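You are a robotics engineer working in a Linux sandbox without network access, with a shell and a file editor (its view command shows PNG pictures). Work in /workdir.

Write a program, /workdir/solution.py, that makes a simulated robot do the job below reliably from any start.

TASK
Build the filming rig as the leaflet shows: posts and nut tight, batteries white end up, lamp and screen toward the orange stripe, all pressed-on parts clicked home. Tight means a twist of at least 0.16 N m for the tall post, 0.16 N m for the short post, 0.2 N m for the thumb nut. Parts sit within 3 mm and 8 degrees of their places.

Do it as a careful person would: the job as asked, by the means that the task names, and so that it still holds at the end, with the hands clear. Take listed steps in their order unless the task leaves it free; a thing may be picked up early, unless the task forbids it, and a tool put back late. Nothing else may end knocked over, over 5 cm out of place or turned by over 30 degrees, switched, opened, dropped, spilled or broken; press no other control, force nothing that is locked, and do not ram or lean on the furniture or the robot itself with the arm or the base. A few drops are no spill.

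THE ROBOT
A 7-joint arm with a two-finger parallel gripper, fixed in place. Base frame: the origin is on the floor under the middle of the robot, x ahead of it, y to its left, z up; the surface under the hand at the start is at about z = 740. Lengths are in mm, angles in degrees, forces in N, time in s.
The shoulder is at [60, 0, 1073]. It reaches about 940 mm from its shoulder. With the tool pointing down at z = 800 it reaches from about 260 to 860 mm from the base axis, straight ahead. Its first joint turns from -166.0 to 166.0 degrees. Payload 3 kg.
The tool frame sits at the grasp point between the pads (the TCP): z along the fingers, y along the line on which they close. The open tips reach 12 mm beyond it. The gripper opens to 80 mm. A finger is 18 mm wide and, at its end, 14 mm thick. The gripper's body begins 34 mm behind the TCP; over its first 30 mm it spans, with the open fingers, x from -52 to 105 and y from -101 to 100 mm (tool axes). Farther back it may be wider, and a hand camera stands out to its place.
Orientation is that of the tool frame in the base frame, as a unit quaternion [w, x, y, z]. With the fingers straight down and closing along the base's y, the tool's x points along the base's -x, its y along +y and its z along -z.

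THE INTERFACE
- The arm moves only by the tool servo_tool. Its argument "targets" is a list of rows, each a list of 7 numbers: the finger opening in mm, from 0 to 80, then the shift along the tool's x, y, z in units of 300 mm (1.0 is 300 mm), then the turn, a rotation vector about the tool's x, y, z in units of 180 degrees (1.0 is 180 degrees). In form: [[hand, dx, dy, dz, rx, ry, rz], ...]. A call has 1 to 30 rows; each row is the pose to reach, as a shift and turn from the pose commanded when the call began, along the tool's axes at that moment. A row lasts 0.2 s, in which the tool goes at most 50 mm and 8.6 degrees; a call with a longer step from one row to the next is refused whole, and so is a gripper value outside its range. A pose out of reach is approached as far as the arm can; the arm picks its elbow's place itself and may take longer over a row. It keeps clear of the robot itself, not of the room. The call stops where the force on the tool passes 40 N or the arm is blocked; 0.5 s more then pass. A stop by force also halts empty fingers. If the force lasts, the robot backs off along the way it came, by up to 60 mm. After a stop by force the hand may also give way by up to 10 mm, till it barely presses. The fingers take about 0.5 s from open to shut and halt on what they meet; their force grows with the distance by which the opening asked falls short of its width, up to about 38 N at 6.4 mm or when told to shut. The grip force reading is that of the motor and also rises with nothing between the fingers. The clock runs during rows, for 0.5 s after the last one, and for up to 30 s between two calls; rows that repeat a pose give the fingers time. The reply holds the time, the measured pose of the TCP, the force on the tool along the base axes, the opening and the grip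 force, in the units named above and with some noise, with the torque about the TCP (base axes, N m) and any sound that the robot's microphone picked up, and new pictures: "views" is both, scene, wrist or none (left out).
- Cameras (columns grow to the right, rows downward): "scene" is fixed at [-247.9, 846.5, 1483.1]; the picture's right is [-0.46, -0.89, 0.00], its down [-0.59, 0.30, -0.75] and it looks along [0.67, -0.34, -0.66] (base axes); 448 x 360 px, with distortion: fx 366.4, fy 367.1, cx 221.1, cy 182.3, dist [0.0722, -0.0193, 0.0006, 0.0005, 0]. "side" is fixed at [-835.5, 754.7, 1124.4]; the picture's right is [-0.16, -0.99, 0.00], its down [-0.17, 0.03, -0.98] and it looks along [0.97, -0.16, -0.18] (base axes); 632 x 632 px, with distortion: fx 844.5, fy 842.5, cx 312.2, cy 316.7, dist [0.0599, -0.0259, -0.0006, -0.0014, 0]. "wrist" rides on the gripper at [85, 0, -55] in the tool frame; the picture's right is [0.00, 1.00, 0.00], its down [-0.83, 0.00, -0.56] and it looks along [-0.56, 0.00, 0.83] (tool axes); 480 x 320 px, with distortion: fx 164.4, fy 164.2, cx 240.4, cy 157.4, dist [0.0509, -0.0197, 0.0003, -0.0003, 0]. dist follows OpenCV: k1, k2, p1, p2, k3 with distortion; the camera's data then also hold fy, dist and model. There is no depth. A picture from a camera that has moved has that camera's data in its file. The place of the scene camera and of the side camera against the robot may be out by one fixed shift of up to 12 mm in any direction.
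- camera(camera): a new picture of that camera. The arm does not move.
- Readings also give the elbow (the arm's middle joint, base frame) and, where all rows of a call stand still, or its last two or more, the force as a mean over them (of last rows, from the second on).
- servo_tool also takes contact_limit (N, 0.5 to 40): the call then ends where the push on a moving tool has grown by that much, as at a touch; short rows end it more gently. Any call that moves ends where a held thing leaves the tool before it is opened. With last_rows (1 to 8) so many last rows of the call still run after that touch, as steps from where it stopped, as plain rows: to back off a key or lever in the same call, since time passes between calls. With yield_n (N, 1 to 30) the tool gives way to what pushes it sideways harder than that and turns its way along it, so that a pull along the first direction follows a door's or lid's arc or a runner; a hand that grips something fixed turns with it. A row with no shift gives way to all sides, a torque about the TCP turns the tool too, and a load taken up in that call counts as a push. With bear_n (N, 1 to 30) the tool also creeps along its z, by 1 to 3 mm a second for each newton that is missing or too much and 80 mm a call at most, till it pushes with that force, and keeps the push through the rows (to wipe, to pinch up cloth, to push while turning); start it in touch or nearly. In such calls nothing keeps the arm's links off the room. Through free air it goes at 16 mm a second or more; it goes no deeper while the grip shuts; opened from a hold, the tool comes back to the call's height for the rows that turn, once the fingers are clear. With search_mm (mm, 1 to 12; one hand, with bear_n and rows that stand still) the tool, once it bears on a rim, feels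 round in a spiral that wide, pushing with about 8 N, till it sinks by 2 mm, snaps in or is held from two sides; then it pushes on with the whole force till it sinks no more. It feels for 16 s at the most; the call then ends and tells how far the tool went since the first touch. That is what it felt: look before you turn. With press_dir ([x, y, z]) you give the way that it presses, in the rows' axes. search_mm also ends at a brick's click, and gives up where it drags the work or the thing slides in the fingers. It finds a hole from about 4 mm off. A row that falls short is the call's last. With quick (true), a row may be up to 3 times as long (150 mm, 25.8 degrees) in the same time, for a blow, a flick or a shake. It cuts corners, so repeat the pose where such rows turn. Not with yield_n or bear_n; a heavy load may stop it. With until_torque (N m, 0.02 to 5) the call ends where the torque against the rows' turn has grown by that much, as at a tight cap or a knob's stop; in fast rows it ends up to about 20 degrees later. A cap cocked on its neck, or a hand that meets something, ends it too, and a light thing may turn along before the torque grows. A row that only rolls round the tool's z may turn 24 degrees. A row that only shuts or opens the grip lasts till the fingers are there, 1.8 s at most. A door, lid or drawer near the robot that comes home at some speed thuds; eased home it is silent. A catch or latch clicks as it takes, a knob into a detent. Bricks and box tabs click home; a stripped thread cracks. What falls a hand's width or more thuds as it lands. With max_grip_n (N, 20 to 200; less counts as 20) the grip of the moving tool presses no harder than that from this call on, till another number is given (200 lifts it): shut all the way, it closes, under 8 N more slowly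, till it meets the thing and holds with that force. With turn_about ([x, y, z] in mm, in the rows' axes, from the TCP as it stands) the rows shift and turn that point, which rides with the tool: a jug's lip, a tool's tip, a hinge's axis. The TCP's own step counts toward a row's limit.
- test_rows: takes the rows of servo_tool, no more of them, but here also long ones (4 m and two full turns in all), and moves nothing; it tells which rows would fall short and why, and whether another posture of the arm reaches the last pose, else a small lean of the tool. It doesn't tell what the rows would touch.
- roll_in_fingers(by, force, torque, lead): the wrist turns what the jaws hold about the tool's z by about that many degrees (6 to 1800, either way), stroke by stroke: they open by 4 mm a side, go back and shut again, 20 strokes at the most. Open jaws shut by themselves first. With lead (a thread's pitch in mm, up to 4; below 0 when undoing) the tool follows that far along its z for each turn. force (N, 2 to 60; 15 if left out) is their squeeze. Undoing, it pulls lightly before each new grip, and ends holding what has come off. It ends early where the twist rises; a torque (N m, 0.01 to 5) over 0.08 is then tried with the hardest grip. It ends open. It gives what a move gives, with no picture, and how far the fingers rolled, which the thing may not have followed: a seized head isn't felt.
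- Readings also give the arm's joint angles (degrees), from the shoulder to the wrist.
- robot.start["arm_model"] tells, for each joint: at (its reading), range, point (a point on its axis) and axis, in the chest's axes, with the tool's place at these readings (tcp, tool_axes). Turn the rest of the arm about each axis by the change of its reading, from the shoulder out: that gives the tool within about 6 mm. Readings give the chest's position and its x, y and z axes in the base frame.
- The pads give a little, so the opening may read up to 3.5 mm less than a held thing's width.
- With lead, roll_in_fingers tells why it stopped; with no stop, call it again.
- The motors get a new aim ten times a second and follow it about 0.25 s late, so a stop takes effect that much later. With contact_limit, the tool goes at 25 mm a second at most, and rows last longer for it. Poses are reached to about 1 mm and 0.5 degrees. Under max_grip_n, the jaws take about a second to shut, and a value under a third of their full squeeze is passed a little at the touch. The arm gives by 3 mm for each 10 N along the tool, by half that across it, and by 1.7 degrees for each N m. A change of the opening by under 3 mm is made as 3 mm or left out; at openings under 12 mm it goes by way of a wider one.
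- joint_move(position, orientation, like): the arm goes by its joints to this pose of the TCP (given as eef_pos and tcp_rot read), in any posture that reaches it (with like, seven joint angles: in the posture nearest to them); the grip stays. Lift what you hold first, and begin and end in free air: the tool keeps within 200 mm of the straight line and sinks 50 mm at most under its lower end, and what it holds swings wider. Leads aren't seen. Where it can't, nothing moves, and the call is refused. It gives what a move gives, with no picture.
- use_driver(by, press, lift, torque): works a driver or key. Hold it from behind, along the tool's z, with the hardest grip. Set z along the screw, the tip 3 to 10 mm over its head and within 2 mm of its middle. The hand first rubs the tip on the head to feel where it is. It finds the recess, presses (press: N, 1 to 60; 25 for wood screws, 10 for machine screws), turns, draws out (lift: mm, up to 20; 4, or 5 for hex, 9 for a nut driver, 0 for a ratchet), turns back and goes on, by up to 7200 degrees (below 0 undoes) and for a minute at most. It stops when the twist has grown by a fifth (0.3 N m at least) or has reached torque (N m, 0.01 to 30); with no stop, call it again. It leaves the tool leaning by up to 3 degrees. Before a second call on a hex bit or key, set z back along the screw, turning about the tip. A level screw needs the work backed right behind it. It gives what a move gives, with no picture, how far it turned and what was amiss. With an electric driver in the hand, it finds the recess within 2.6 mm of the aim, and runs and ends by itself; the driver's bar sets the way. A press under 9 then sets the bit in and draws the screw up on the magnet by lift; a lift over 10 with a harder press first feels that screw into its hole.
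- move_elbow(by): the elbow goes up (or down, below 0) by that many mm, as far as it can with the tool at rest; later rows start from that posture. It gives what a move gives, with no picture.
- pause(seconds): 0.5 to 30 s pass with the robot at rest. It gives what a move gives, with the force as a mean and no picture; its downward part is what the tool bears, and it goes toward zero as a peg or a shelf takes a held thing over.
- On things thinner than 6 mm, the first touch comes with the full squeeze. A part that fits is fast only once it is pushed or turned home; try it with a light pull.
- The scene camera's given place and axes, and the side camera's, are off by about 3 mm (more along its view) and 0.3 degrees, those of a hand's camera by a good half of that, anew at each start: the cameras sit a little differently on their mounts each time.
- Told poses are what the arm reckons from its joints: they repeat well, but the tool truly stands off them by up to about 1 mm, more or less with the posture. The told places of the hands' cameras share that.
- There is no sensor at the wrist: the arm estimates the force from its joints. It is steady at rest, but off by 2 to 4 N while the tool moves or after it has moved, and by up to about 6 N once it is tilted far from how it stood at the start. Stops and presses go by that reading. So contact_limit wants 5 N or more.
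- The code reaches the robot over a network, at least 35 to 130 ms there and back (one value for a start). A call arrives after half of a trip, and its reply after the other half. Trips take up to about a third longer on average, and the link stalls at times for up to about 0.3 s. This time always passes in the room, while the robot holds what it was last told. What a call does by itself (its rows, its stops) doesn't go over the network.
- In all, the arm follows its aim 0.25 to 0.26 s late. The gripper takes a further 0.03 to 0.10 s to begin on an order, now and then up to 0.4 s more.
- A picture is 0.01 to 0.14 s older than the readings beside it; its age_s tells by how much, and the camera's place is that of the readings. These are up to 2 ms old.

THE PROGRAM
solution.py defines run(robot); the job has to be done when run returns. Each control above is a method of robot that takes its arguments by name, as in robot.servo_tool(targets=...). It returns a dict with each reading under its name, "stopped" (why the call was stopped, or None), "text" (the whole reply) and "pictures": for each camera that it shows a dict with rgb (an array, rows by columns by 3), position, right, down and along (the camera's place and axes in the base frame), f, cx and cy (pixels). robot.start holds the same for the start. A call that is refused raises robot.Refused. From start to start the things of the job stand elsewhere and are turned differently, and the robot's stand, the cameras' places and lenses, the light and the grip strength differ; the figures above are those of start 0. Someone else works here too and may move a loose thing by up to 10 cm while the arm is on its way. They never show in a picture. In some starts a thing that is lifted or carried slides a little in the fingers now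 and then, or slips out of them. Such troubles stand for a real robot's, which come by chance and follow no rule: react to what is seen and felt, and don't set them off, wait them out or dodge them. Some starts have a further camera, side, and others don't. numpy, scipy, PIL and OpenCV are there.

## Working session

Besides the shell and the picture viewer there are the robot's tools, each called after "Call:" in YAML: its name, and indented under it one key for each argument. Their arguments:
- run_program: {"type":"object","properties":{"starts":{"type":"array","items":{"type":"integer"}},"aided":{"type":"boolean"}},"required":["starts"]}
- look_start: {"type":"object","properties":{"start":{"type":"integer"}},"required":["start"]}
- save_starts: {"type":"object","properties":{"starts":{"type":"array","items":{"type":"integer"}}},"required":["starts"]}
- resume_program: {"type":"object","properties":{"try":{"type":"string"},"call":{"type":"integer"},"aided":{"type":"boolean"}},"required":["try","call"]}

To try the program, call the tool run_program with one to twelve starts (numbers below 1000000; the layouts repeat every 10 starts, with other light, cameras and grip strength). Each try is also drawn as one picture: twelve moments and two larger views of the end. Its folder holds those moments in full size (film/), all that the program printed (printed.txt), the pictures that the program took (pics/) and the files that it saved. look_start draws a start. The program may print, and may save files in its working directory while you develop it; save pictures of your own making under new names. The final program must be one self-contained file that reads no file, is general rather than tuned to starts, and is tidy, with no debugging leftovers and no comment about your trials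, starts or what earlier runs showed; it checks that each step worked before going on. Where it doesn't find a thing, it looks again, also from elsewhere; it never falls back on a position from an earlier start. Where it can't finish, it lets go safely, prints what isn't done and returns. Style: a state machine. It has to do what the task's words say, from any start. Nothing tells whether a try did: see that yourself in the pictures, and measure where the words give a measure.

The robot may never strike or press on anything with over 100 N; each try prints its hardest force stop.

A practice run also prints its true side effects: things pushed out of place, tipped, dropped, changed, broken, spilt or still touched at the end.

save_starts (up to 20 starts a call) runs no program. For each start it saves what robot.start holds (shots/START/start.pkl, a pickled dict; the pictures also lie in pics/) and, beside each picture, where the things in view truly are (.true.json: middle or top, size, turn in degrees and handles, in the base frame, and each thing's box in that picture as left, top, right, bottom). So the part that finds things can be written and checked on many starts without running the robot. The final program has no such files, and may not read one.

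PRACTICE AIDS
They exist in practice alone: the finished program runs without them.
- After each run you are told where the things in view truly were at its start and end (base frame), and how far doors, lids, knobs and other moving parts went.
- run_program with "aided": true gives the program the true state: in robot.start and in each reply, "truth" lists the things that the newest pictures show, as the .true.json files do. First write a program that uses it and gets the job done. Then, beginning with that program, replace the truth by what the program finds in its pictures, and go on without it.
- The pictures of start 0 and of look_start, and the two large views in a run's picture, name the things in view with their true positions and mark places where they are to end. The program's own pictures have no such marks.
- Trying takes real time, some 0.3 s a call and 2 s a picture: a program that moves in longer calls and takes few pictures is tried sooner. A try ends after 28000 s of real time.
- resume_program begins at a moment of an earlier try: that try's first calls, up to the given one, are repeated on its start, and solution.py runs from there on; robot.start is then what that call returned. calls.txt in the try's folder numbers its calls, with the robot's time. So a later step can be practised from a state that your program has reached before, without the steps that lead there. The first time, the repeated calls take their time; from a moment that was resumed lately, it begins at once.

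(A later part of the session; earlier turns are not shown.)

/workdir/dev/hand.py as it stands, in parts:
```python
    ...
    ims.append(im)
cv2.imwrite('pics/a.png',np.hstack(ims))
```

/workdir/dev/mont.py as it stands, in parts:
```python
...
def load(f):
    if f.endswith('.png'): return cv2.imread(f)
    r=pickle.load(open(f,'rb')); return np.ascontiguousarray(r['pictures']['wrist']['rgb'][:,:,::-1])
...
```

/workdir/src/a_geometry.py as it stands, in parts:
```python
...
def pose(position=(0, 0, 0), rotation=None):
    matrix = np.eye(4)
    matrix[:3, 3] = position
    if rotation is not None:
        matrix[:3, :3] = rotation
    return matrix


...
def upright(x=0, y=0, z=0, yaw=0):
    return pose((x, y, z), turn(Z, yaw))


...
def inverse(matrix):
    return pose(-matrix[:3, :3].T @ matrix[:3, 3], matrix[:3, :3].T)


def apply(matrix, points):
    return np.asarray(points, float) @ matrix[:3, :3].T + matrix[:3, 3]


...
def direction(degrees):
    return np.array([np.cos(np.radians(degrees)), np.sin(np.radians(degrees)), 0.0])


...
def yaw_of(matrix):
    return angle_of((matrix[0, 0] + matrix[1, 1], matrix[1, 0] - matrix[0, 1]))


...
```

```bash
cd /workdir; cat src/b_parts.py
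```

```text
# ---------------------------------------------------------------- the parts
# A part's frame lies at the middle of its foot; its front (stripe, screen, lip) faces -y.

UP, FRONT = (0, 0, 1), (0, -1, 0)
PLATE_TOP = 11.2
BOSS, LAMP_STUD, MIC_STUD = (0, -21.5), (-135, 10.5), (135, 10.5)

BATTERY = Shape(rod(14, (0, 36), "green"), rod(14, (36, 49), "white"), spacing=2)
SHAPES = {
    "plate": Shape(box(329.2, (-52.6, 59.8), (3, PLATE_TOP)), box(329, (-59.8, -52.6), (3, PLATE_TOP), "orange"),
                   rod(6.3, (PLATE_TOP, 23.4), "steel", LAMP_STUD), rod(6.3, (PLATE_TOP, 23.4), "steel", MIC_STUD),
                   box(12, (-27.5, -15.5), (PLATE_TOP, 21.7), "steel"), rod(6.3, (21.7, 33), "steel", BOSS)),
    "leaflet": Shape(box(423, (0, 3), (0, 305), "paper"), spacing=8),
    "block": Shape(box(170, 130, (0, 23.8), "wood"), box(168, 4, (23.8, 23.8), "any", UP),
                   box(168, (43.3, 52.7), (23.8, 23.8), "any", UP), rod(15.2, (23.8, 23.8), "any", (-60, -45), UP),
                   rod(15.2, (23.8, 23.8), "any", (-10, -45), UP)),
    "lamp": Shape(box(83.7, (-15.9, 24), (0, 75.2)), box(69.6, (-23.6, -15.9), (0, 8.5)),
                  box((34.8, 41.85), (-23.6, -15.9), (0, 75)), box((-41.85, -34.8), (-23.6, -15.9), (0, 75)),
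                  box(69.4, (-15.9, -15.9), (8.8, 71), "white", FRONT),
                  rod(15.2, (75.2, 75.2), at=(16, 8), facing=UP), rod(15.2, (75.2, 75.2), at=(-16, 8), facing=UP)),
    "cradle": Shape(box(44, (-35.4, 36), (0, 12.2)), box(44, (28.7, 36), (12.2, 83.8)),
                    box(43.6, (15, 19), (12.2, 23.2), "orange"), rod(5.8, (83.8, 95.3), "steel", (0, 32.3)),
                    box(13.4, (-25.7, -12.3), (12.2, 12.2), facing=UP)),
    "nut": Shape(rod(24.7, (0, 18.2), "gold"), spacing=2),
    "short post": Shape(rod(26.4, (0, 33.2), "red"), rod(12, (33.2, 47.4), "steel"), spacing=2),
    "holder": Shape(rod(31.8, (0, 45.1), "white"), rod(23.3, (45.1, 45.1), "any", facing=UP), spacing=2),
    "cover": Shape(box(59.5, 23.4, (0, 17.8), "grey"), spacing=2),
    "windscreen": Shape(rod(38, (0, 38.5)), rod(27, (38.5, 43.5)), spacing=2),
    "clamp": Shape(box(35.7, 27.8, (8.3, 22.2)), box(35.6, (-13.8, -9.3), (0, 8.3), "orange"),
                   box(35.7, (9.8, 13.9), (0, 8.3)), rod(7.4, (22.2, 22.2), at=(0, 5.1), facing=UP), spacing=2),
    "tall post": Shape(rod(25.6, (0, 58.6), "any"), rod(25.6, (58.6, 58.6), "steel", facing=UP),
                       rod(11.5, (58.6, 72.6), "steel"), spacing=2),
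    "left battery": BATTERY,
    "right battery": BATTERY,
    "filter": Shape(box(76, 3.2, (0, 68), "amber"), box(25.5, 3.2, (68, 73.4), "amber"),
                    box(25.5, 12, (73.4, 88), "amber")),
    "phone": Shape(box(146, 8.2, (0, 70.5), "teal"), box(140, (-4.1, -4.1), (3, 67.5), "any", FRONT)),
    "microphone": Shape(rod(19.8, (0, 72), "any"), rod(16, (72, 94)), rod(10, (94, 98.2)), spacing=2),
}
ROUND = {name for name, shape in SHAPES.items() if shape.round.all()}
LEANING = pose((0, 0, 4), turn(X, -30))  # how the leaflet stands
IN_BLOCK = {"left battery": upright(-60, -45, 6), "right battery": upright(-10, -45, 6),
            "microphone": upright(50, -45, 6), "filter": upright(0, 0, 6), "phone": upright(0, 48, 6)}


@dataclass(frozen=True)
class Grip:
    """Where the pads go, the width between them, and the axis along which they close (None: any level one)."""
    point: tuple
    width: float
    across: str = None
    force: float = 200
    squash: float = 3.5

    @property
    def opening(self):
        return min(self.width + 13, 80)

    def fits(self, width):
        return self.width - self.squash < width < self.width + 2.5

    def grasps(self, leans):
        """Poses of the tool in the part's frame."""
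        headings = {None: range(0, 360, 15), "x": (90, 270), "y": (0, 180)}[self.across]
        return [tool_at(self.point, heading, lean) for heading in headings for lean in leans]


@dataclass(frozen=True)
class Step:
    """How a part joins its base. Heights count from its seat: it meets the base at entry and sinks freely to rest."""
    base: str
    seat: tuple
    joint: str
    entry: float
    rest: float
    grips: tuple
    torque: float = 0
    shy: tuple = (0, 0, 0)  # keeps the part off its base on the way down to the entry


BATTERY_GRIPS = (Grip((0, 0, 49), 14),)
STEPS = {  # in the leaflet's order
    "tall post": Step("plate", (*LAMP_STUD, PLATE_TOP), "screw", 12.2, 4, (Grip((0, 0, 47), 25.6),), 0.28),
    "short post": Step("plate", (*MIC_STUD, PLATE_TOP), "screw", 12.2, 4, (Grip((0, 0, 23), 26.4),), 0.28),
    "cradle": Step("plate", (0, -2.5, PLATE_TOP), "slot", 22, 0,
                   (Grip((0, 32.3, 72), 44, "x"), Grip((0, 32.3, 73), 7.3, "y"))),
    "nut": Step("plate", (*BOSS, 23.3), "screw", 9.8, 6, (Grip((0, 0, 15.5), 24.7), Grip((0, 0, 17.5), 24.7)), 0.33),
    "lamp": Step("tall post", (0, -4.3, 59.5), "snap", 13.5, 3, (Grip((0, 4.3, 56), 39.9, "y"),)),
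    "holder": Step("short post", (0, 0, 34.5), "snap", 13, 6, (Grip((0, 0, 32), 31.8),)),
    "left battery": Step("lamp", (-16, 8, 37), "slot", 38, 3.5, BATTERY_GRIPS),
    "right battery": Step("lamp", (16, 8, 37), "slot", 38, 3.5, BATTERY_GRIPS),
    "filter": Step("lamp", (0, -18, 6), "slot", 69, 0, (Grip((0, 0, 84), 25.5, "x"), Grip((0, 0, 84), 12, "y"))),
    "cover": Step("lamp", (0, 8, 75.3), "snap", 11, 2, (Grip((0, 0, 15), 59.5, "x"), Grip((0, 0, 17.5), 59.5, "x"),
                                                        Grip((0, 0, 17.5), 23.4, "y"))),
    "phone": Step("cradle", (0, 24, 12), "slot", 11.5, 0, (Grip((-37, 0, 59), 8.2, "y"), Grip((37, 0, 59), 8.2, "y")),
                  shy=(0, -4, 0)),
    "microphone": Step("holder", (0, 0, 19), "slot", 26, 0, (Grip((0, 0, 86), 16),)),
    "windscreen": Step("microphone", (0, 0, 72), "snap", 26, 2, (Grip((0, 0, 29), 38, force=20, squash=18),)),
    "clamp": Step("cradle", (0, 27.1, 76.3), "snap", 11, 3, (Grip((0, 3.5, 21), 35.7, "x"),)),
}
STUD_GRIPS = [Grip((*stud, 28), 6.3) for stud in (LAMP_STUD, MIC_STUD)]
RAIL_GRIPS = [Grip((x, -32.5, z), 7, "x") for x in (-38.3, 38.3) for z in (45, 58)]
```

```bash
cd /workdir; cat src/c_vision.py src/d_search.py
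```

```text
# ---------------------------------------------------------------- fitting shapes to pictures

ON_TABLE = (15, 15, 0, 0, 0, 15)
TABLE_HEIGHT = 740.0

# For each colour: its hue, its saturation, its brightness against the table's, and how far any grey passes for it.
COLOURS = {"dark": (None, None, (-1, 0.62), 0.45), "grey": (None, (0.05, 1), (0.68, 1.35), 0.3),
           "white": (None, (-1, 0.08), (0.7, 9), 0.3), "steel": (None, None, (0.6, 9), 0.3),
           "paper": (None, (-1, 0.1), (0.55, 9), 0.6), "red": ((-30, 9), (0.42, 2), None, 0),
           "orange": ((12, 30), (0.45, 2), (0.55, 9), 0), "wood": ((5, 31), (0.25, 0.64), (-1, 0.85), 0),
           "amber": ((27, 38), (0.5, 2), None, 0), "gold": ((37, 68), (0.28, 2), None, 0),
           "green": ((100, 148), (0.3, 2), None, 0), "teal": ((150, 198), (0.3, 2), None, 0)}


def within(values, span, softness):
    """How far each value lies in the span, from 0 to 1."""
    if span is None:
        return 1.0
    return np.clip(np.minimum(values - span[0], span[1] - values) / softness + 0.5, 0, 1)


def gripper_shape(opening):
    half = opening / 2
    fingers = [box(width, sorted((side * (half + inner), side * (half + outer))), height)
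               for side in (1, -1) for width, inner, outer, height in ((22, -2, 16, (-10, 14)), (24, 3, 26, (-36, -10)))]
    return Shape(*fingers, box(42, 206, (-110, -33)), spacing=200)


def quaternion_matrix(wxyz):
    return Rotation.from_quat(np.roll(wxyz, -1)).as_matrix()


def tool_pose(reading):
    return pose(reading["eef_pos"], quaternion_matrix(reading["tcp_rot"]))


class View:
    """A picture with its camera. mount corrects the camera's told place; tint is the table's hue and saturation."""

    def __init__(self, reading, mount, tint=None, camera="wrist"):
        picture = reading["pictures"][camera]
        axes = np.array([picture["right"], picture["down"], picture["along"]], float).T
        self.told = pose(picture["position"], Rotation.from_matrix(axes).as_matrix())
        self.mount = mount
        self.tool = tool_pose(reading)
        self.lens = np.array([[picture["f"], 0, picture["cx"]], [0, picture.get("fy", picture["f"]), picture["cy"]],
                              [0, 0, 1]])
        self.distortion = np.array(picture.get("dist", np.zeros(5)), float)
        self.light = cv2.GaussianBlur((np.asarray(picture["rgb"], np.float32) / 255) ** 2, (0, 0), 0.7)
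        self.height, self.width = self.light.shape[:2]
        self.blockers = [(gripper_shape(reading["width"]), self.tool)]
        self.tint = tint or self._main_tint()

    def _main_tint(self):
        hue, saturation, _ = cv2.split(cv2.cvtColor(np.sqrt(self.light), cv2.COLOR_RGB2HSV))
        counts, steps = np.histogram(hue, 36, (0, 360), weights=saturation * (saturation > 0.25))
        chosen = (np.abs(wrap(hue - steps[counts.argmax()] - 5)) < 15) & (saturation > 0.25)
        return float(np.median(hue[chosen])), float(np.median(saturation[chosen]))

    @cached_property
    def colours(self):
        """For the table and for each colour, how well each pixel fits it."""
        hue, saturation, value = cv2.split(cv2.cvtColor(np.sqrt(self.light), cv2.COLOR_RGB2HSV))
        tinted = within(wrap(hue - self.tint[0]), (-20, 20), 10)
        table = tinted * within(saturation / self.tint[1], (0.7, 9), 0.25)
        value /= np.median(value[table > 0.5]) if (table > 0.5).sum() > 500 else 0.6
        table *= within(value, (0.45, 9), 0.15)
        grey = np.maximum(within(saturation, (-1, 0.24), 0.1), tinted) * (1 - table)
        fits = {"table": table}
        for name, (hues, saturations, values, leniency) in COLOURS.items():
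            fit = within(saturation, saturations, 0.06) * within(value, values, 0.2)
            fits[name] = fit * within(wrap(hue - 120) + 120, hues, 6) if hues else grey * np.maximum(fit, leniency)
        return fits

    @cached_property
    def open_pixels(self):
        """1 where the gripper does not hide the room."""
        columns, rows = np.meshgrid(np.arange(1.5, self.width, 4), np.arange(1.5, self.height, 4))
        (shape, place), = self.blockers
        rays = self.rays(np.c_[columns.ravel(), rows.ravel()]) @ place[:3, :3]
        free = np.isinf(shape.hits(apply(inverse(place), self.camera[:3, 3]), rays).min(1))
        return cv2.resize(free.reshape(rows.shape).astype(np.float32), (self.width, self.height))

    @property
    def camera(self):
        return self.told @ self.mount

    def pixels(self, seen):
        """The pixels of points given in the camera's frame."""
        x, y = np.clip(seen[:, :2] / np.maximum(seen[:, 2:], 1), -2, 2).T
        k1, k2, p1, p2, k3 = self.distortion
        r = x * x + y * y
        scale = 1 + r * (k1 + r * (k2 + r * k3))
        bent = np.c_[x * scale + 2 * p1 * x * y + p2 * (r + 2 * x * x), y * scale + p1 * (r + 2 * y * y) + 2 * p2 * x * y]
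        return bent * np.diag(self.lens)[:2] + self.lens[:2, 2]

    def project(self, points, blockers=(), border=5):
        """The pixels of points in the base frame, and which of them are in sight."""
        camera = self.camera
        seen = apply(inverse(camera), points)
        pixels = self.pixels(seen)
        visible = (seen[:, 2] > 20) & (np.hypot(seen[:, 0], seen[:, 1]) < 1.7 * seen[:, 2])
        visible &= np.all((pixels > border) & (pixels < (self.width - 1 - border, self.height - 1 - border)), axis=1)
        visible[visible] = self.at(self.open_pixels, pixels[visible]) > 0.8
        for shape, place in blockers:
            if visible.any():
                back = inverse(place)
                visible[visible] = ~shape.hides(apply(back, camera[:3, 3]), apply(back, points[visible]))
        return pixels, visible

    def rays(self, pixels):
        flat = cv2.undistortPoints(np.asarray(pixels, float).reshape(-1, 1, 2), self.lens, self.distortion)
        return unit(np.c_[flat.reshape(-1, 2), np.ones(len(flat))] @ self.camera[:3, :3].T)

    @staticmethod
    def at(image, pixels):
        return image[(pixels[:, 1] + 0.5).astype(int), (pixels[:, 0] + 0.5).astype(int)]

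    def sample(self, image, pixels, method=cv2.INTER_LINEAR):
        """The image's values at a two-dimensional array of pixels."""
        pixels = pixels.astype(np.float32)
        return cv2.remap(image, pixels[..., 0], pixels[..., 1], method, borderMode=cv2.BORDER_REPLICATE)

    def match_edges(self, shape, place, reach, blockers=()):
        """Looks, up to reach pixels to each side, for the picture's edge at each visible edge point.

        Gives the points, how the edge moves with each (pixels per mm), the offsets found and their weights.
        """
        camera = self.camera
        points, tangents, clear = shape.outline(apply(inverse(place), camera[:3, 3]))
        points, tangents = apply(place, points[clear]), tangents[clear] @ place[:3, :3].T
        pixels, visible = self.project(points, blockers)
        if visible.sum() < 3:
            return np.zeros((0, 3)), np.zeros((0, 3)), np.zeros(0), np.zeros((0, 2))
        points, tangents, pixels = points[visible], tangents[visible], pixels[visible]
        back = inverse(camera)
        slopes = np.stack([self.pixels(apply(back, points + 0.1 * axis)) - pixels for axis in (X, Y, Z)], 2) * 10
        along = np.einsum("nij,nj->ni", slopes, tangents)
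        density = np.clip(np.linalg.norm(along, axis=1) * shape.spacing / 2, 0, 1)
        along = unit(along)
        across = along[:, ::-1] * (-1, 1)
        steps = np.arange(-reach - 1, reach + 1.01, 0.5)
        line = pixels[:, None] + across[:, None] * steps[:, None]
        profile = np.mean([self.sample(self.light, line + along[:, None] * k, cv2.INTER_CUBIC) for k in (-1, 0, 1)], 0)
        slope = np.linalg.norm(profile[:, 2:] - profile[:, :-2], axis=2)
        contrast = np.linalg.norm(np.sqrt(np.abs(profile[:, 2:])) - np.sqrt(np.abs(profile[:, :-2])), axis=2) * 255
        peaks = (slope[:, 1:-1] >= slope[:, :-2]) & (slope[:, 1:-1] > slope[:, 2:])
        merit = peaks * np.sqrt(contrast[:, 1:-1]) * np.exp(-(steps[2:-2] / reach) ** 2)
        rows, best = np.arange(len(points)), merit.argmax(1) + 1
        before, top, after = (slope[rows, best + k] for k in (-1, 0, 1))
        offsets = steps[best + 1] + 0.25 * np.clip((before - after) / np.minimum(before - 2 * top + after, -1e-9), -1, 1)
        strength = (merit.max(1) > 0) * np.clip((contrast[rows, best] - 4) / 10, 0, 1)
        return points, np.einsum("ni,nij->nj", across, slopes), offsets, np.c_[strength * density, density]


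def twist_slopes(points, slopes, frame):
    """How far the edges move for a small shift and turn of their points in frame."""
    slopes, points = slopes @ frame[:3, :3], apply(inverse(frame), points)
    return np.c_[slopes, np.radians(np.cross(points, slopes))]


def robust_solve(slopes, offsets, weights, freedom, start, scale):
    """Least squares that ignores outliers, with a prior of width freedom about -start."""
    prior = np.diag(1 / np.maximum(freedom, 1e-5) ** 2)
    step = np.zeros(len(freedom))
    for round_ in range(6):
        trusted = weights / (1 + ((offsets - slopes @ step) / (scale * (3 if round_ == 0 else 1))) ** 2)
        normal = slopes.T @ (slopes * trusted[:, None]) + prior
        step = np.linalg.solve(normal, slopes.T @ (trusted * offsets) - prior @ start)
    return step, np.sqrt(np.diag(np.linalg.inv(normal)))


@dataclass
class Fit:
    place: np.ndarray
    support: float  # the share of the visible edges that the pictures confirm
    seen: float  # how many edge points were in sight
    doubt: np.ndarray  # the uncertainty left in each of the six freedoms


def fit_shape(shape, place, views, freedom=ON_TABLE, blockers=(), reaches=(5, 3, 2, 1.5), frame=None):
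    """Moves a shape, within freedom (shifts and turns in frame), until its edges lie on those of the pictures."""
    frame = place if frame is None else frame
    inside, total = inverse(frame) @ place, np.zeros(6)
    for reach in reaches:
        moved = frame @ twist(total)
        matches = [view.match_edges(shape, moved @ inside, reach, blockers) for view in views]
        matches = [match for match in matches if len(match[0])]
        if not matches:
            return Fit(place, 0, 0, np.array(freedom, float))
        points, slopes, offsets, weights = (np.concatenate(column) for column in zip(*matches))
        slopes = twist_slopes(points, slopes, pose(moved[:3, 3], frame[:3, :3]))
        step, doubt = robust_solve(slopes, offsets, weights[:, 0], np.array(freedom, float), total, 0.3 * reach)
        total += step
    confirmed = np.abs(offsets - slopes @ step) < 0.8
    return Fit(frame @ twist(total) @ inside, weights[confirmed, 0].sum() / weights[:, 1].sum(), weights[:, 1].sum(), doubt)


def colour_match(shape, place, views, blockers=()):
    """How well the pictures show the shape's colours on its faces, from 0 to 1."""
    points, colours = shape.faces
    found = {}
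    for view in views:
        pixels, visible = view.project(apply(place, points), blockers)
        visible[visible] = ~shape.hides(apply(inverse(place), view.camera[:3, 3]), points[visible], 0.05)
        for colour in set(colours[visible]) - {"any"}:
            found.setdefault(colour, []).extend(view.at(view.colours[colour], pixels[visible & (colours == colour)]))
    weights = np.sqrt([len(fits) for fits in found.values()])
    return float(np.average([np.mean(fits) for fits in found.values()], weights=weights)) if found else 0.0


def calibrate(views, things, blockers=()):
    """Finds the camera's true mount and the table's height along with the places of things that stand on it.

    things is a list of (shape, place). The views get the mount; it is returned with the new places.
    """
    freedom = np.r_[3, 3, 3, 0.25, 0.25, 0.25, 10, np.tile((10, 10, 10), len(things))]
    total, told = np.zeros(len(freedom)), views[0].mount
    for reach in (5, 4, 3, 2, 1.5, 1.5, None):
        mount = told @ twist(total[:6])
        places = [shifted(upright(*place[:3, 3], yaw) @ pose(rotation=place[:3, :3]), (x, y, total[6]))
                  for (_, place), (x, y, yaw) in zip(things, total[7:].reshape(-1, 3))]
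        for view in views:
            view.mount = mount
        if reach is None:
            return mount, places
        rows, standing = [], [(shape, place) for (shape, _), place in zip(things, places)]
        for view, (k, (shape, place)) in itertools.product(views, enumerate(standing)):
            others = [*blockers, *standing[:k], *standing[k + 1:]]
            points, slopes, offsets, weights = view.match_edges(shape, place, reach, others)
            own, row = twist_slopes(points, slopes, pose(place[:3, 3])), np.zeros((len(points), len(freedom)))
            row[:, :6], row[:, 6] = -twist_slopes(points, slopes, view.camera), own[:, 2]
            row[:, 7 + 3 * k:10 + 3 * k] = own[:, (0, 1, 5)]
            rows.append((row, offsets, weights[:, 0]))
        total += robust_solve(*(np.concatenate(column) for column in zip(*rows)), freedom, total, 0.3 * reach)[0]


# ---------------------------------------------------------------- finding things


class Volume:
    """The colours that several pictures show, on average, at the cells of a grid above the table."""
    CELL, LAYER, LAYERS = 4.0, 6.0, 18

    def __init__(self, views, low, high, table):
        self.origin = np.array([low[0], low[1], table + 2])
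        self.steps = np.array([self.CELL, self.CELL, self.LAYER])
        self.size = (*((np.subtract(high, low)[:2]) // self.CELL + 1).astype(int), self.LAYERS)
        cells = self.origin + np.indices(self.size).reshape(3, -1).T * self.steps
        names = list(views[0].colours)
        sums, weights = np.zeros((len(cells), len(names)), np.float32), np.full(len(cells), 0.1, np.float32)
        for view in views:
            pixels, visible = view.project(cells, border=1)
            weight = np.minimum(250 / np.linalg.norm(cells[visible] - view.camera[:3, 3], axis=1), 1) ** 2
            sums[visible] += view.at(np.dstack(list(view.colours.values())), pixels[visible]) * weight[:, None]
            weights[visible] += weight
        means = (sums / weights[:, None]).T.reshape(-1, *self.size).transpose(0, 3, 1, 2)
        self.colours = dict(zip(names, np.ascontiguousarray(means)))

    def _sum(self, colour, points, margin):
        """For each cell, the mean of a colour at these offsets from it."""
        padded = np.pad(self.colours[colour], ((0, 0), (margin, margin), (margin, margin)))
        totals = np.zeros((len(points), *self.size[:2]), np.float32)
        for total, offsets in zip(totals, points):
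            for x, y, layer in np.rint((offsets - 2 * Z) / self.steps).astype(int) + (margin, margin, 0):
                total += padded[max(layer, 0), x:x + self.size[0], y:y + self.size[1]]
        return totals / points.shape[1]

    def likely_places(self, shape, rest, yaws, count, allowed):
        """The places on the table where the shape's colours best fill its edges and end at them."""
        rows, colours = shape.edges
        point, outward = rows[:, 0], rows[:, 2] + rows[:, 3]
        inner, outer = apply(rest, point - np.minimum(2.5, shape.halves.min(0)) * outward), apply(rest, point + 6 * outward)
        usable = outer[:, 2] < self.LAYER * (self.LAYERS - 1)
        margin = int(np.abs(outer[:, :2]).max() * 1.5 / self.CELL) + 2
        scores, shares = 0, 0
        for colour in sorted(set(colours[usable]) - {"any"}):
            chosen = np.flatnonzero(usable & (colours == colour))
            share = np.sqrt(len(chosen))
            chosen = np.random.default_rng(0).permutation(chosen)[:70]
            filled, beyond = (self._sum(colour, np.array([side[chosen] @ turn(Z, yaw).T for yaw in yaws]), margin)
                              for side in (inner, outer))
            scores, shares = scores + share * (filled - 0.8 * beyond), shares + share
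        cells = self.origin + np.indices((*self.size[:2], 1)).reshape(3, -1).T * self.steps
        scores = scores / shares * allowed(cells).reshape(self.size[:2])
        places = []
        for _ in range(count):
            k, x, y = np.unravel_index(scores.argmax(), scores.shape)
            places.append((upright(*(self.origin + (x, y, 0) * self.steps - 2 * Z), yaws[k]) @ rest, scores[k, x, y]))
            alike = np.abs(wrap(np.array(yaws) - yaws[k])) < 50
            scores[alike, max(x - 6, 0):x + 7, max(y - 6, 0):y + 7] = -1
        return places
```

```bash
cd /workdir; cat src/e_arm.py; cat dev/data.py dev/det.py
```

```text
# ---------------------------------------------------------------- the arm

UPPER_ARM, FOREARM, WRIST_OFFSET, WRIST_TO_TCP = 326.6, 392.8, 88.0, 207.0
GIVE = 0.3  # how far the arm yields to each newton along the tool
ROLL_RANGE = (-106, 196)  # the heading, counted from the way out from the shoulder, that the last joint allows


class Trouble(Exception):
    """A step did not work."""


def attitude(tool):
    """Splits the tool's orientation into a heading and a swing (a level rotation vector) away from straight down."""
    axis = np.cross(-Z, tool[:3, 2])
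    swing = unit(axis) * np.degrees(np.arctan2(np.linalg.norm(axis), -tool[2, 2]))
    return yaw_of(turn(swing, -1) @ tool[:3, :3] @ DOWN), swing


def line(start, goal, step=40.0, turn_step=8.0):
    """Poses on the straight way from start to goal."""
    spin = Rotation.from_matrix(goal[:3, :3] @ start[:3, :3].T).as_rotvec(degrees=True)
    count = max(1, int(np.ceil(max(distance(start, goal) / step, np.linalg.norm(spin) / turn_step))))
    return [pose(start[:3, 3] + (goal[:3, 3] - start[:3, 3]) * k / count, turn(spin, k / count) @ start[:3, :3])
            for k in range(1, count + 1)]


class Arm:
    """Moves the robot by poses in the base frame and keeps its newest reading."""

    def __init__(self, robot):
        self.robot = robot
        self.reading = robot.start
        self.aim = self.tool
        self.opening = min(80.0, robot.start["width"])
        self.shoulder = np.array(robot.start["chest position"]) + np.array(robot.start["chest axes"])[0] * 60
        self.snaps = 0

    @property
    def tool(self):
        return tool_pose(self.reading)

    @property
    def width(self):
        return self.reading["width"]

    @property
    def force(self):
        return np.array(self.reading.get("mean force", self.reading["contact_force"]), float)

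    def bearing(self, point):
        return angle_of(np.asarray(point)[:2] - self.shoulder[:2])

    def radius(self, point):
        return float(np.hypot(*(np.asarray(point)[:2] - self.shoulder[:2])))

    def roll(self, tool):
        return wrap(attitude(tool)[0] - self.bearing(tool[:3, 3]) - 45) + 45

    def wrist(self, tool):
        flange = tool[:3, 3] - WRIST_TO_TCP * tool[:3, 2]
        home = self.shoulder - flange
        return flange + WRIST_OFFSET * unit(home - (home @ tool[:3, 2]) * tool[:3, 2])

    def spare_reach(self, tool):
        """How much farther the arm could stretch at this pose; below zero if it cannot take it."""
        stretch = np.linalg.norm(self.wrist(tool) - self.shoulder)
        roll = self.roll(tool)
        return min(UPPER_ARM + FOREARM - stretch, stretch - 270, 3 * (roll - ROLL_RANGE[0]), 3 * (ROLL_RANGE[1] - roll))

    def sweep(self, start, goal):
        """Poses from start to goal, round the shoulder, that roll the way the last joint allows."""
        first, last = (np.r_[self.radius(t[:3, 3]), self.bearing(t[:3, 3]), t[2, 3], self.roll(t),
                             turn(Z, -self.bearing(t[:3, 3])) @ attitude(t)[1]] for t in (start, goal))
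        change = last - first
        turning = abs(change[1] + change[3]) + np.linalg.norm(change[4:]) + abs(change[1]) * np.linalg.norm(last[4:]) / 57
        count = max(1, int(np.ceil(max(distance(start, goal) / 35, turning / 7.5))))
        poses = []
        for k in range(1, count + 1):
            radius, bearing, height, roll, *swing = first + change * k / count
            position = np.r_[(self.shoulder + direction(bearing) * radius)[:2], height]
            poses.append(pose(position, turn(Z, bearing) @ turn(swing, 1) @ turn(Z, roll) @ DOWN))
        return poses

    def call(self, name, **arguments):
        self.reading = getattr(self.robot, name)(**arguments)
        self.snaps += any(sound in str(self.reading.get("heard")) for sound in ("snap", "click"))
        return self.reading["stopped"]

    def follow(self, poses, opening=None, **options):
        """Goes through the poses; gives the reason if it was stopped."""
        if opening is not None:
            self.opening = float(np.clip(opening, 0, 80))
        steps, last = [], self.aim
        for goal in poses:
            steps += line(last, goal, 45, 8.3)
            last = goal
        while steps:
            relative = [inverse(self.aim) @ step for step in steps[:30]]
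            spins = Rotation.from_matrix([r[:3, :3] for r in relative]).as_rotvec() / np.pi
            count = next((k for k, spin in enumerate(spins) if np.linalg.norm(spin) > 0.9), len(spins))
            rows = [[self.opening, *(r[:3, 3] / 300).tolist(), *spin.tolist()] for r, spin in zip(relative[:count], spins)]
            stopped = self.call("servo_tool", targets=rows, **options)
            if stopped or "bear_n" in options or "out of reach" in self.reading["text"]:
                self.aim = shifted(self.tool, -Z * GIVE * max(self.force[2] - 1, 0))
                return stopped or ("bear_n" not in options and "out of reach")
            self.aim, steps = steps[count - 1], steps[count:]
        return None

    def fly(self, poses, opening=None):
        """Goes through free air, where the measured pose also corrects the reckoned aim."""
        stopped = self.follow([*poses, poses[-1]], opening)
        if stopped:
            raise Trouble("the arm was stopped on its way: " + stopped)
        error = self.tool @ inverse(self.aim)
        spin = Rotation.from_matrix(error[:3, :3]).as_rotvec(degrees=True)
        self.aim = pose(0.6 * self.aim[:3, 3] + 0.4 * self.tool[:3, 3], turn(spin, 0.4) @ self.aim[:3, :3])

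    def hold(self, rows=2, opening=None, **options):
        return self.follow([self.aim] * rows, opening, **options)

    def shut(self, force=200):
        self.hold(1, 0, max_grip_n=force)
        return self.width

    def lower(self, goal, step=4.0):
        """Goes slowly down to goal or until it meets something; gives the height that is left."""
        for _ in range(4):
            before = self.tool[2, 3]
            stopped = self.follow(line(self.aim, goal, step), contact_limit=7)
            if not stopped or before - self.tool[2, 3] < 2:
                break
        return self.tool[2, 3] - goal[2, 3]

    def search(self, width):
        """Bears down lightly and feels round for the way in."""
        self.hold(5, bear_n=8, search_mm=width, press_dir=(self.aim[:3, :3].T @ -Z).tolist())
import sys,glob,pickle,time,os
for _f in sorted(glob.glob('/workdir/src/[a-z]_*.py')): exec(compile(open(_f).read(),_f,'exec'))
NAMES={'rig plate':'plate','phone cradle':'cradle','smartphone':'phone','lamp filter':'filter','thumb nut':'nut','video lamp':'lamp','battery cover':'cover','top clamp':'clamp','microphone holder':'holder','parts block':'block'}
def readings(d): return [pickle.load(open(f,'rb')) for f in sorted(glob.glob(d+'/v*.pkl'))]
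def truths(rs):
    T={}
    for r in rs:
        for t in r['truth']: T[NAMES.get(t['name'],t['name'])]=upright(*t['centre'][:2],740.5,t['yaw'])
    T['block']=T['filter']; T.pop('battery',0)
    for n,p in IN_BLOCK.items(): T[n]=T['block']@p
    return T
def show(P): return '%s yaw %.1f tilt %.1f'%(P[:3,3].round(1),yaw_of(P),tilt_of(P))
def draw(view,things,s=2):
    im=cv2.resize((np.sqrt(view.light)*255).astype(np.uint8)[:,:,::-1],None,fx=s,fy=s,interpolation=cv2.INTER_CUBIC)
    for sh,P in things:
        p,t,c=sh.outline(apply(inverse(P),view.camera[:3,3])); q,v=view.project(apply(P,p[c]))
        for u in q[v]: im[int((u[1]+.5)*s),int((u[0]+.5)*s)]=(0,255,0)
    return im
exec(open('/workdir/dev/data.py').read())
cal=pickle.load(open('dev/cal.pkl','rb'))
Y360=list(range(0,360,10))
YAWS={'plate':list(range(0,360,4)),'leaflet':list(range(0,360,6)),'block':Y360,'lamp':Y360,'cradle':Y360,'clamp':list(range(0,360,15)),'cover':list(range(0,180,15))}
for s in map(int,sys.argv[1:]):
    M,T=cal[s]; st=pickle.load(open('runs/023_start%d/start.pkl'%s,'rb')); tint=View(st,np.eye(4),None,'scene').tint
    vs=[View(r,M,tint) for r in readings('runs/023_start%d'%s)[:14]]; t=time.time()
    c=T['plate'][:3,3]; V=Volume(vs,c-520,c+520,740.5); print(s,'tint',np.round(tint,2),'vol %.1fs'%(time.time()-t))
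    for n in ['plate','leaflet','block','lamp','cradle','cover','clamp','holder','windscreen','nut','short post','tall post']:
        t=time.time(); out=[]
        for P,sc in V.likely_places(SHAPES[n],LEANING if n=='leaflet' else np.eye(4),YAWS.get(n,[0]),4,lambda c:np.hypot(c[:,0]-60,c[:,1])<1000):
            near=sorted(vs,key=lambda v:distance(v.camera,P))[:6]
            f=fit_shape(SHAPES[n],P,near,frame=pose(P[:3,3])); cm=colour_match(SHAPES[n],f.place,near)
            ok=n in T and distance(f.place,T[n])<4 and (n not in YAWS or abs(wrap(yaw_of(f.place)-yaw_of(T[n]),180 if n=='cover' else 360))<5)
            out.append('%s%.2f/%.2f/%.2f'%('*' if ok else ' ',sc,f.support,cm)+(show(f.place) if n=='leaflet' and len(out)<2 else ''))
        print(' %-11s'%n,' '.join(out),'%.1fs'%(time.time()-t))
```

```bash
cd /workdir; cat dev/lib2.py; cat solution.py; ls runs; ls shots
```

```text
import sys,pickle
for _f in ('a_geometry','b_parts','c_vision','e_arm'): exec(open('/workdir/src/%s.py'%_f).read())
MOUNT=twist(np.array([1.23,1.23,-3.04,-.08,.02,-.07]))
SKIP=('time','eef_pos','tcp_rot','contact_force','moment','width','gripper_force','joint angles','elbow','chest position','chest axes',"joints allow a turn about the tool's z of",'mean force','stops so far')
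def show(P): return '%s yaw %.1f tilt %.1f'%(P[:3,3].round(1),yaw_of(P),tilt_of(P))
class D(Arm):
    def __init__(s,robot): super().__init__(robot); s.mount=MOUNT
    def st(s,tag=''):
        r=s.reading; ex=[l[:75] for l in r['text'].split('\n') if l.split(':')[0] not in SKIP]
        print('#%d'%(s.robot._n-1),tag,r['eef_pos'],'F',s.force.round(0),'w',r['width'],ex or '')
    def look(s):
        r={**s.reading,**s.robot.camera(camera='wrist')}; pickle.dump(r,open('v%03d.pkl'%(s.robot._n-1),'wb')); return View(r,s.mount)
    def truth(s,*names):
        r=s.robot.camera(camera='scene'); r2=s.robot.camera(camera='wrist')
        print('  truth',sorted({str((t['name'],t['centre'],t['yaw'],t['tilt'],t['foot_top_z'])) for t in r['truth']+r2['truth'] if t['name'] in names}))
    def over(s,T,z,w=None,above=10):
        up=lambda t:shifted(t,Z*max(0,z-t[2,3]))
        g=shifted(T,Z*above); s.fly([up(s.aim)]); s.fly(s.sweep(s.aim,up(g))+[g],w)
    def locate(s,name,P,head,z,freedom=ON_TABLE,spread=(0,50),at=None):
        vs=[]; sh=SHAPES[name]; c=apply(P,[0,0,sh.high[2]] if at is None else at)
        for h in spread:
            s.over(tool_at(np.r_[(c+20*direction(head+h))[:2],z],head+h),z,None,0); vs.append(s.look())
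        f=fit_shape(sh,P,vs,freedom); print('  fit',name,show(f.place),'sup %.2f n %d'%(f.support,f.seen)); return f.place
    def inhand(s,name,G):
        v=s.look(); f=fit_shape(SHAPES[name],v.tool@G,[v],(3,.5,3,.5,6,.5),frame=v.tool); N=inverse(v.tool)@f.place
        D=N@inverse(G); print('  held',name,D[:3,3].round(1),Rotation.from_matrix(D[:3,:3]).as_rotvec(degrees=True).round(1),'sup %.2f n %d'%(f.support,f.seen)); return N
    def grab(s,name,P,at,head,w,z,lean=0,up=30,force=200):
        T=tool_at(apply(P,at),head,lean); s.over(T,z,w,25)
        if s.touch(T): s.st('HIT')
        s.shut(force); s.st('grip'); G=inverse(s.tool)@P; s.fly(line(s.aim,shifted(s.aim,Z*up),8)); s.inhand(name,G); return G
    def put(s,G,P,above,z,by=0):
        T=P@inverse(G); s.over(T,z,None,above+8); s.fly([shifted(T,Z*above)]); s.touch(shifted(T,-Z*by)); s.st('touch, goal %s'%T[:3,3].round(1)); return T
    def push(s,n,**kw): s.bear(n,**kw); s.st('bear %s %s'%(n,kw))
    def release(s,w,up=40): s.hold(1,w); s.aim=s.tool; s.fly([shifted(s.aim,Z*up)])
    def mz(s,n=6):
        m=[]
        for k in range(n): s.call('pause',seconds=.5); m.append(s.reading['moment'][2])
        return np.mean(m),np.std(m)
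exec(open('/workdir/dev/lib2.py').read())
def run(robot):
    a=D(robot); axis=np.array([636.5,150.6]); a.opening=36
    def nut(): return {q['yaw'] for q in robot.camera(camera='wrist')['truth']+robot.camera(camera='scene')['truth'] if q['name']=='thumb nut'}
    for z,f,sgn in ((785,0,1),(785,20,1),(785,200,1),(779,20,1),(779,200,1),(779,200,1),(779,200,1),(779,0,-1),(779,20,-1)):
        h0=205 if sgn>0 else 155
        a.fly(line(a.aim,tool_at([*axis,z],h0)),36); a.fly([a.aim])
        if f: a.shut(f)
        m=[]
        for k in range(1,17):
            a.follow([tool_at([*axis,z],h0-3*k*sgn)]); m.append(a.reading['moment'][2])
            if 'heard' in a.reading['text']: a.st()
        print(z,f,sgn,'grip',a.reading['gripper_force'],'mean %.3f sd %.2f'%(np.mean(m[3:]),np.std(m[3:])),np.round(m[:8],2),nut()); a.hold(1,36)
002_start1
003_start7
004_start7
005_start7
006_start7
007_start7
008_start7
009_start7
010_start7
011_start7
012_start7
013_start7
014_start7
015_start7
016_start7
017_start7
018_start7
019_start7
020_start7
021_start7
022_start7
023_start20
023_start21
023_start22
023_start23
023_start24
023_start25
023_start26
023_start27
023_start28
023_start29
024_start7
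025_start7
0
1
10
11
12
13
14
15
16
17
18
19
2
3
4
5
6
7
8
9
```

```bash
cd /workdir; cat dev/lay.py; cat dev/mont.py; ls pics; cat dev/cal.py
```

```text
import json,glob,pickle,numpy as np
for f in ('a_geometry','b_parts','c_vision','e_arm'): exec(open('/workdir/src/%s.py'%f).read())
NAMES={'rig plate':'plate','phone cradle':'cradle','smartphone':'phone','microphone':'microphone','lamp filter':'filter','tall post':'tall post','short post':'short post','thumb nut':'nut','video lamp':'lamp','battery cover':'cover','top clamp':'clamp','microphone holder':'holder','windscreen':'windscreen','parts block':'block','leaflet':'leaflet'}
def things(s):
    T={}
    for f in glob.glob('/workdir/shots/%d/pics/*.true.json'%s):
        for t in json.load(open(f))['things']: T[NAMES.get(t['name'],t['name'])]=t
    return T
if __name__=='__main__':
  for s in range(10):
    T=things(s); st=pickle.load(open('shots/%d/start.pkl'%s,'rb'))
    P=upright(*T['plate']['centre'][:2],0,T['plate']['yaw']); I=inverse(P)
    f=lambda p:'%d,%d'%tuple(apply(I,[p[0],p[1],0])[:2])
    print(s,'sh',f([60,0]),'tcp',f(st['eef_pos']),round(st['eef_pos'][2]),'|',' '.join('%s %s%s'%(n[:5],f(t['centre']),'/%d'%wrap(t['yaw']-T['plate']['yaw']) if n in('lamp','cradle','cover','clamp','block','leaflet') else '') for n,t in sorted(T.items()) if n not in('plate','phone','filter','microphone','battery')))
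import sys,glob,pickle,cv2,numpy as np
def load(f):
    if f.endswith('.png'): return cv2.imread(f)
    r=pickle.load(open(f,'rb')); return np.ascontiguousarray(r['pictures']['wrist']['rgb'][:,:,::-1])
def mont(files,out,box=None,s=2,cols=4,gamma=1.0):
    ims=[]
    for f in files:
        im=load(f)
        if box: im=im[box[1]:box[3],box[0]:box[2]]
        im=cv2.resize(im,None,fx=s,fy=s,interpolation=cv2.INTER_CUBIC)
        if gamma!=1: im=(255*(im/255.)**gamma).astype(np.uint8)
        cv2.putText(im,f.split('/')[-1][:-4],(4,16),0,.55,(0,255,255),1); ims.append(im)
    while len(ims)%cols: ims.append(ims[0]*0)
    cv2.imwrite(out,np.vstack([np.hstack(ims[i:i+cols]) for i in range(0,len(ims),cols)]))
if __name__=='__main__':
    box=eval(sys.argv[1]); s=float(sys.argv[2]); cols=int(sys.argv[3]); g=float(sys.argv[4])
    mont(sys.argv[5:],'/workdir/pics/m.png',box,s,cols,g)
a.png
leaf.png
m.png
m1.png
exec(open('/workdir/dev/data.py').read())
out={}
for s in range(20,30):
    rs=readings('runs/023_start%d'%s); T=truths(rs); res=[]
    for names,sel in ((['plate'],slice(14,20)),(['plate','lamp','cradle','cover','clamp','holder','nut','short post','block'],slice(0,20))):
        vs=[View(r,np.eye(4)) for r in rs[sel]]; t=time.time()
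        M,P=calibrate(vs,[(SHAPES[n],T[n]) for n in names])
        res.append(np.r_[M[:3,3],Rotation.from_matrix(M[:3,:3]).as_rotvec(degrees=True),P[0][2,3]].round(2))
        print(s,res[-1].tolist(),'err',np.mean([p[:2,3]-T[n][:2,3] for n,p in zip(names,P)],0).round(1),'%.1fs'%(time.time()-t))
    out[s]=(M,{**{n:shifted(T[n],Z*(P[0][2,3]-740.5)) for n in T},**dict(zip(names,P))})
pickle.dump(out,open('dev/cal.pkl','wb'))
```

View /workdir/start0/pics/000_scene.png

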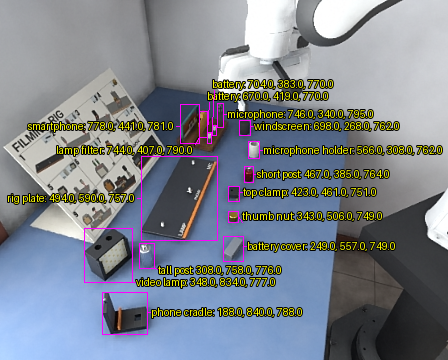

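```bash
cd /workdir; python3 dev/lay.py; cat > dev/top.py <<'EOF'
exec(open('/workdir/dev/data.py').read())
def topview(T,extra=(),size=520,s=0.62,c=None):
    im=np.full((size,size,3),255,np.uint8); P=T['plate']; F=upright(*P[:2,3],0,yaw_of(P)) if c is None else c; I=inverse(F)
    f=lambda p:np.c_[size/2+(apply(I,p)[:,0]-30)*s,size*0.42-apply(I,p)[:,1]*s].astype(np.int32)
    for r in (700,780,850):
        cv2.polylines(im,[f(np.array([np.array([60,0,0])+direction(a)*(r-0) for a in range(-180,181,2)]))],False,(200,200,255),1)
    for n,P in T.items():
        q=f(apply(P,SHAPES[n].cloud)); cv2.polylines(im,[cv2.convexHull(q)],True,(0,0,0),1); cv2.putText(im,n[:4],tuple(q.mean(0).astype(int).tolist()),0,.35,(255,0,0),1)
    for p,col in extra:
        for u in f(p): cv2.circle(im,tuple(u.tolist()),1,col,-1)
    return im
if __name__=='__main__':
    cal=pickle.load(open('dev/cal.pkl','rb')); ims=[]
    for s in (20,21,22,24,26,27):
        T=dict(cal[s][1]); T['leaflet']=T['leaflet']@pose((0,-76,0))@LEANING
        im=topview(T); cv2.putText(im,str(s),(5,20),0,.6,(0,0,255),1); ims.append(im)
    cv2.imwrite('pics/a.png',np.vstack([np.hstack(ims[:3]),np.hstack(ims[3:])]))
EOF
python3 dev/top.py
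```

```text
0 sh 59,-730 tcp -19,-210 1084 | clamp 31,-143/6 cover -163,-185/-16 cradl -394,-12/23 holde 239,-165 lamp -270,88/-22 nut -58,-162 short 114,-172 tall  -250,4 winds 365,-109
1 sh 321,-698 tcp 520,-329 1026 | clamp 65,-132/-2 cover -181,-258/17 cradl -334,-230/-25 holde 235,-27 lamp -253,-16/9 nut 27,-225 short 175,-203 tall  -241,-166 winds 380,12
2 sh 99,-712 tcp 338,-486 1060 | clamp 44,-137/-4 cover -281,15/18 cradl -326,-91/-28 holde 286,-74 lamp -245,87/-16 nut -79,-135 short 247,-133 tall  -140,119 winds 405,-148
3 sh 29,-753 tcp -122,-394 1076 | clamp -43,-143/5 cover -149,-107/-13 cradl -355,-2/-56 holde 148,-137 lamp -241,91/20 nut -110,-164 short 187,-232 tall  -256,-32 winds 233,-126
4 sh 10,-744 tcp 36,-302 1066 | clamp 2,-157/-37 cover -230,0/1 cradl -389,-75/-38 holde 108,-203 lamp -301,83/19 nut -109,-177 short 60,-154 tall  -214,93 winds 255,-239
5 sh 192,-718 tcp -192,-383 983 | clamp 38,-127/6 cover -220,-204/7 cradl -373,-107/-3 holde 175,-207 lamp -277,22/18 nut -77,-171 short 199,-100 tall  -192,-94 winds 401,-144
6 sh 141,-755 tcp 79,-280 1002 | clamp -100,-158/-5 cover -138,-241/5 cradl -360,-151/-33 holde 234,-138 lamp -230,12/1 nut -51,-241 short 215,-87 tall  -276,-106 winds 307,-100
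7 sh 149,-600 tcp 277,-219 1010 | block 369,103/31 clamp -86,-118/-17 cover -197,-162/-33 cradl -375,-55/4 holde 259,-124 lamp -232,15/-16 nut -115,-184 short 131,-274 tall  -213,-57 winds 300,-250
8 sh 18,-732 tcp 360,-368 996 | clamp 57,-128/-25 cover -193,-139/-17 cradl -344,60/0 holde 244,-166 lamp -242,78/-10 nut -127,-154 short 138,-226 tall  -205,-11 winds 267,-99
9 sh 162,-758 tcp 405,-415 1038 | clamp 83,-195/-10 cover -192,-234/33 cradl -391,-116/26 holde 288,-134 lamp -240,21/7 nut -119,-214 short 257,-193 tall  -199,-50 winds 379,-119Traceback (most recent call last):
  File "/workdir/dev/top.py", line 16, in <module>
    im=topview(T); cv2.putText(im,str(s),(5,20),0,.6,(0,0,255),1); ims.append(im)
  File "/workdir/dev/top.py", line 8, in topview
    q=f(apply(P,SHAPES[n].cloud)); cv2.polylines(im,[cv2.convexHull(q)],True,(0,0,0),1); cv2.putText(im,n[:4],tuple(q.mean(0).astype(int).tolist()),0,.35,(255,0,0),1)
                ~~~~~~^^^
KeyError: 'rice spoon'
```

View /workdir/pics/a.png

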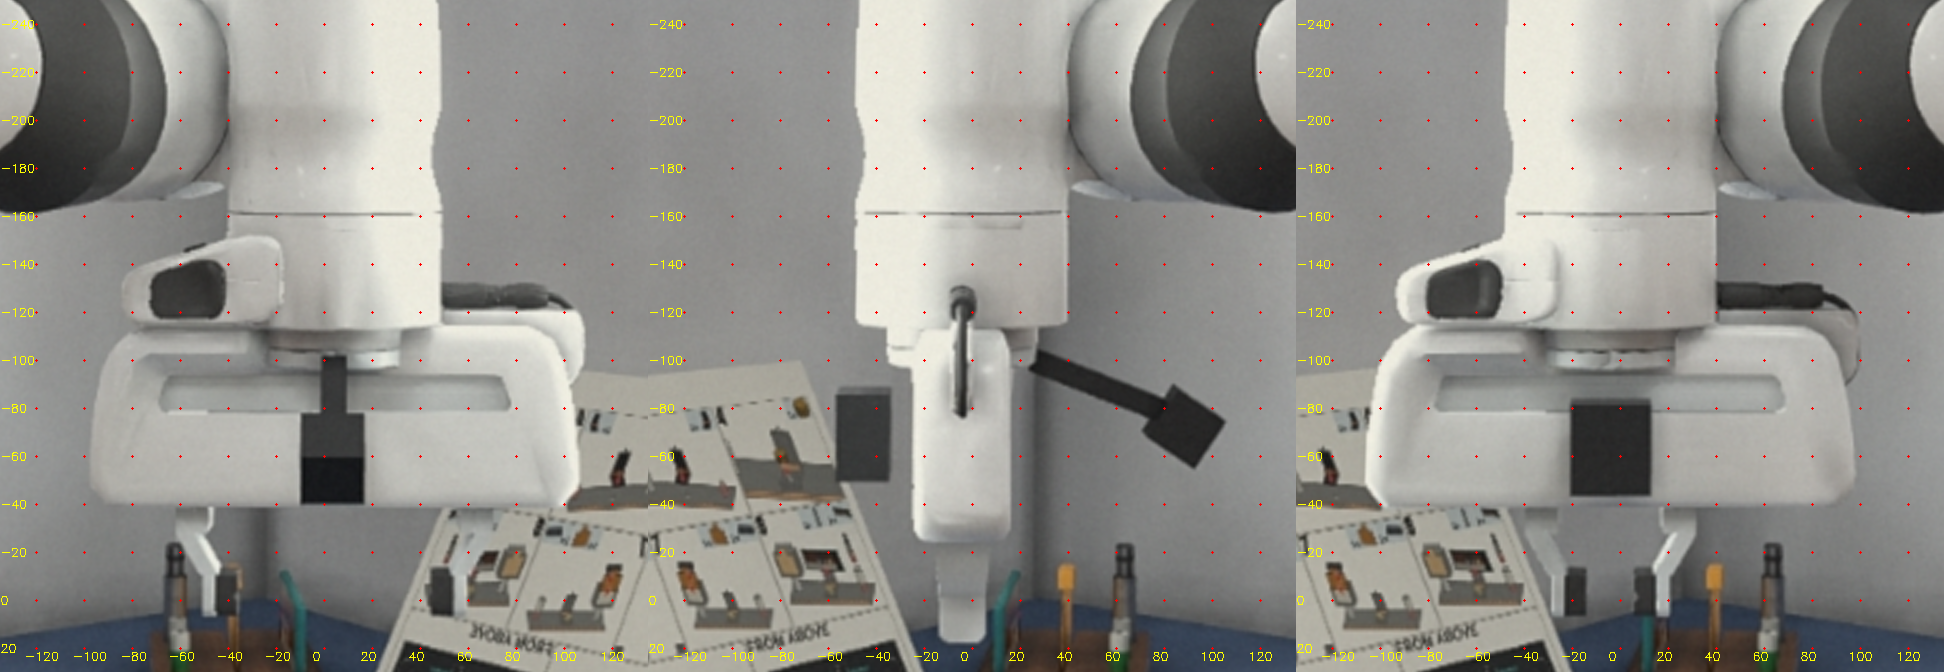

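```bash
cd /workdir; sed -i 's/    for n,P in T.items():/    for n,P in T.items():\n        if n not in SHAPES: print(n,show(P)); continue/' dev/top.py; python3 dev/top.py
```

```text
rice spoon [-121.   977.   740.7] yaw -45.0 tilt 0.0
rice spoon [-121.   977.   740.9] yaw -45.0 tilt 0.0
rice spoon [-121.  977.  741.] yaw -45.0 tilt 0.0
rice spoon [-121.   977.   740.8] yaw -45.0 tilt 0.0
rice spoon [455.  826.  740.5] yaw -90.0 tilt 0.0
```

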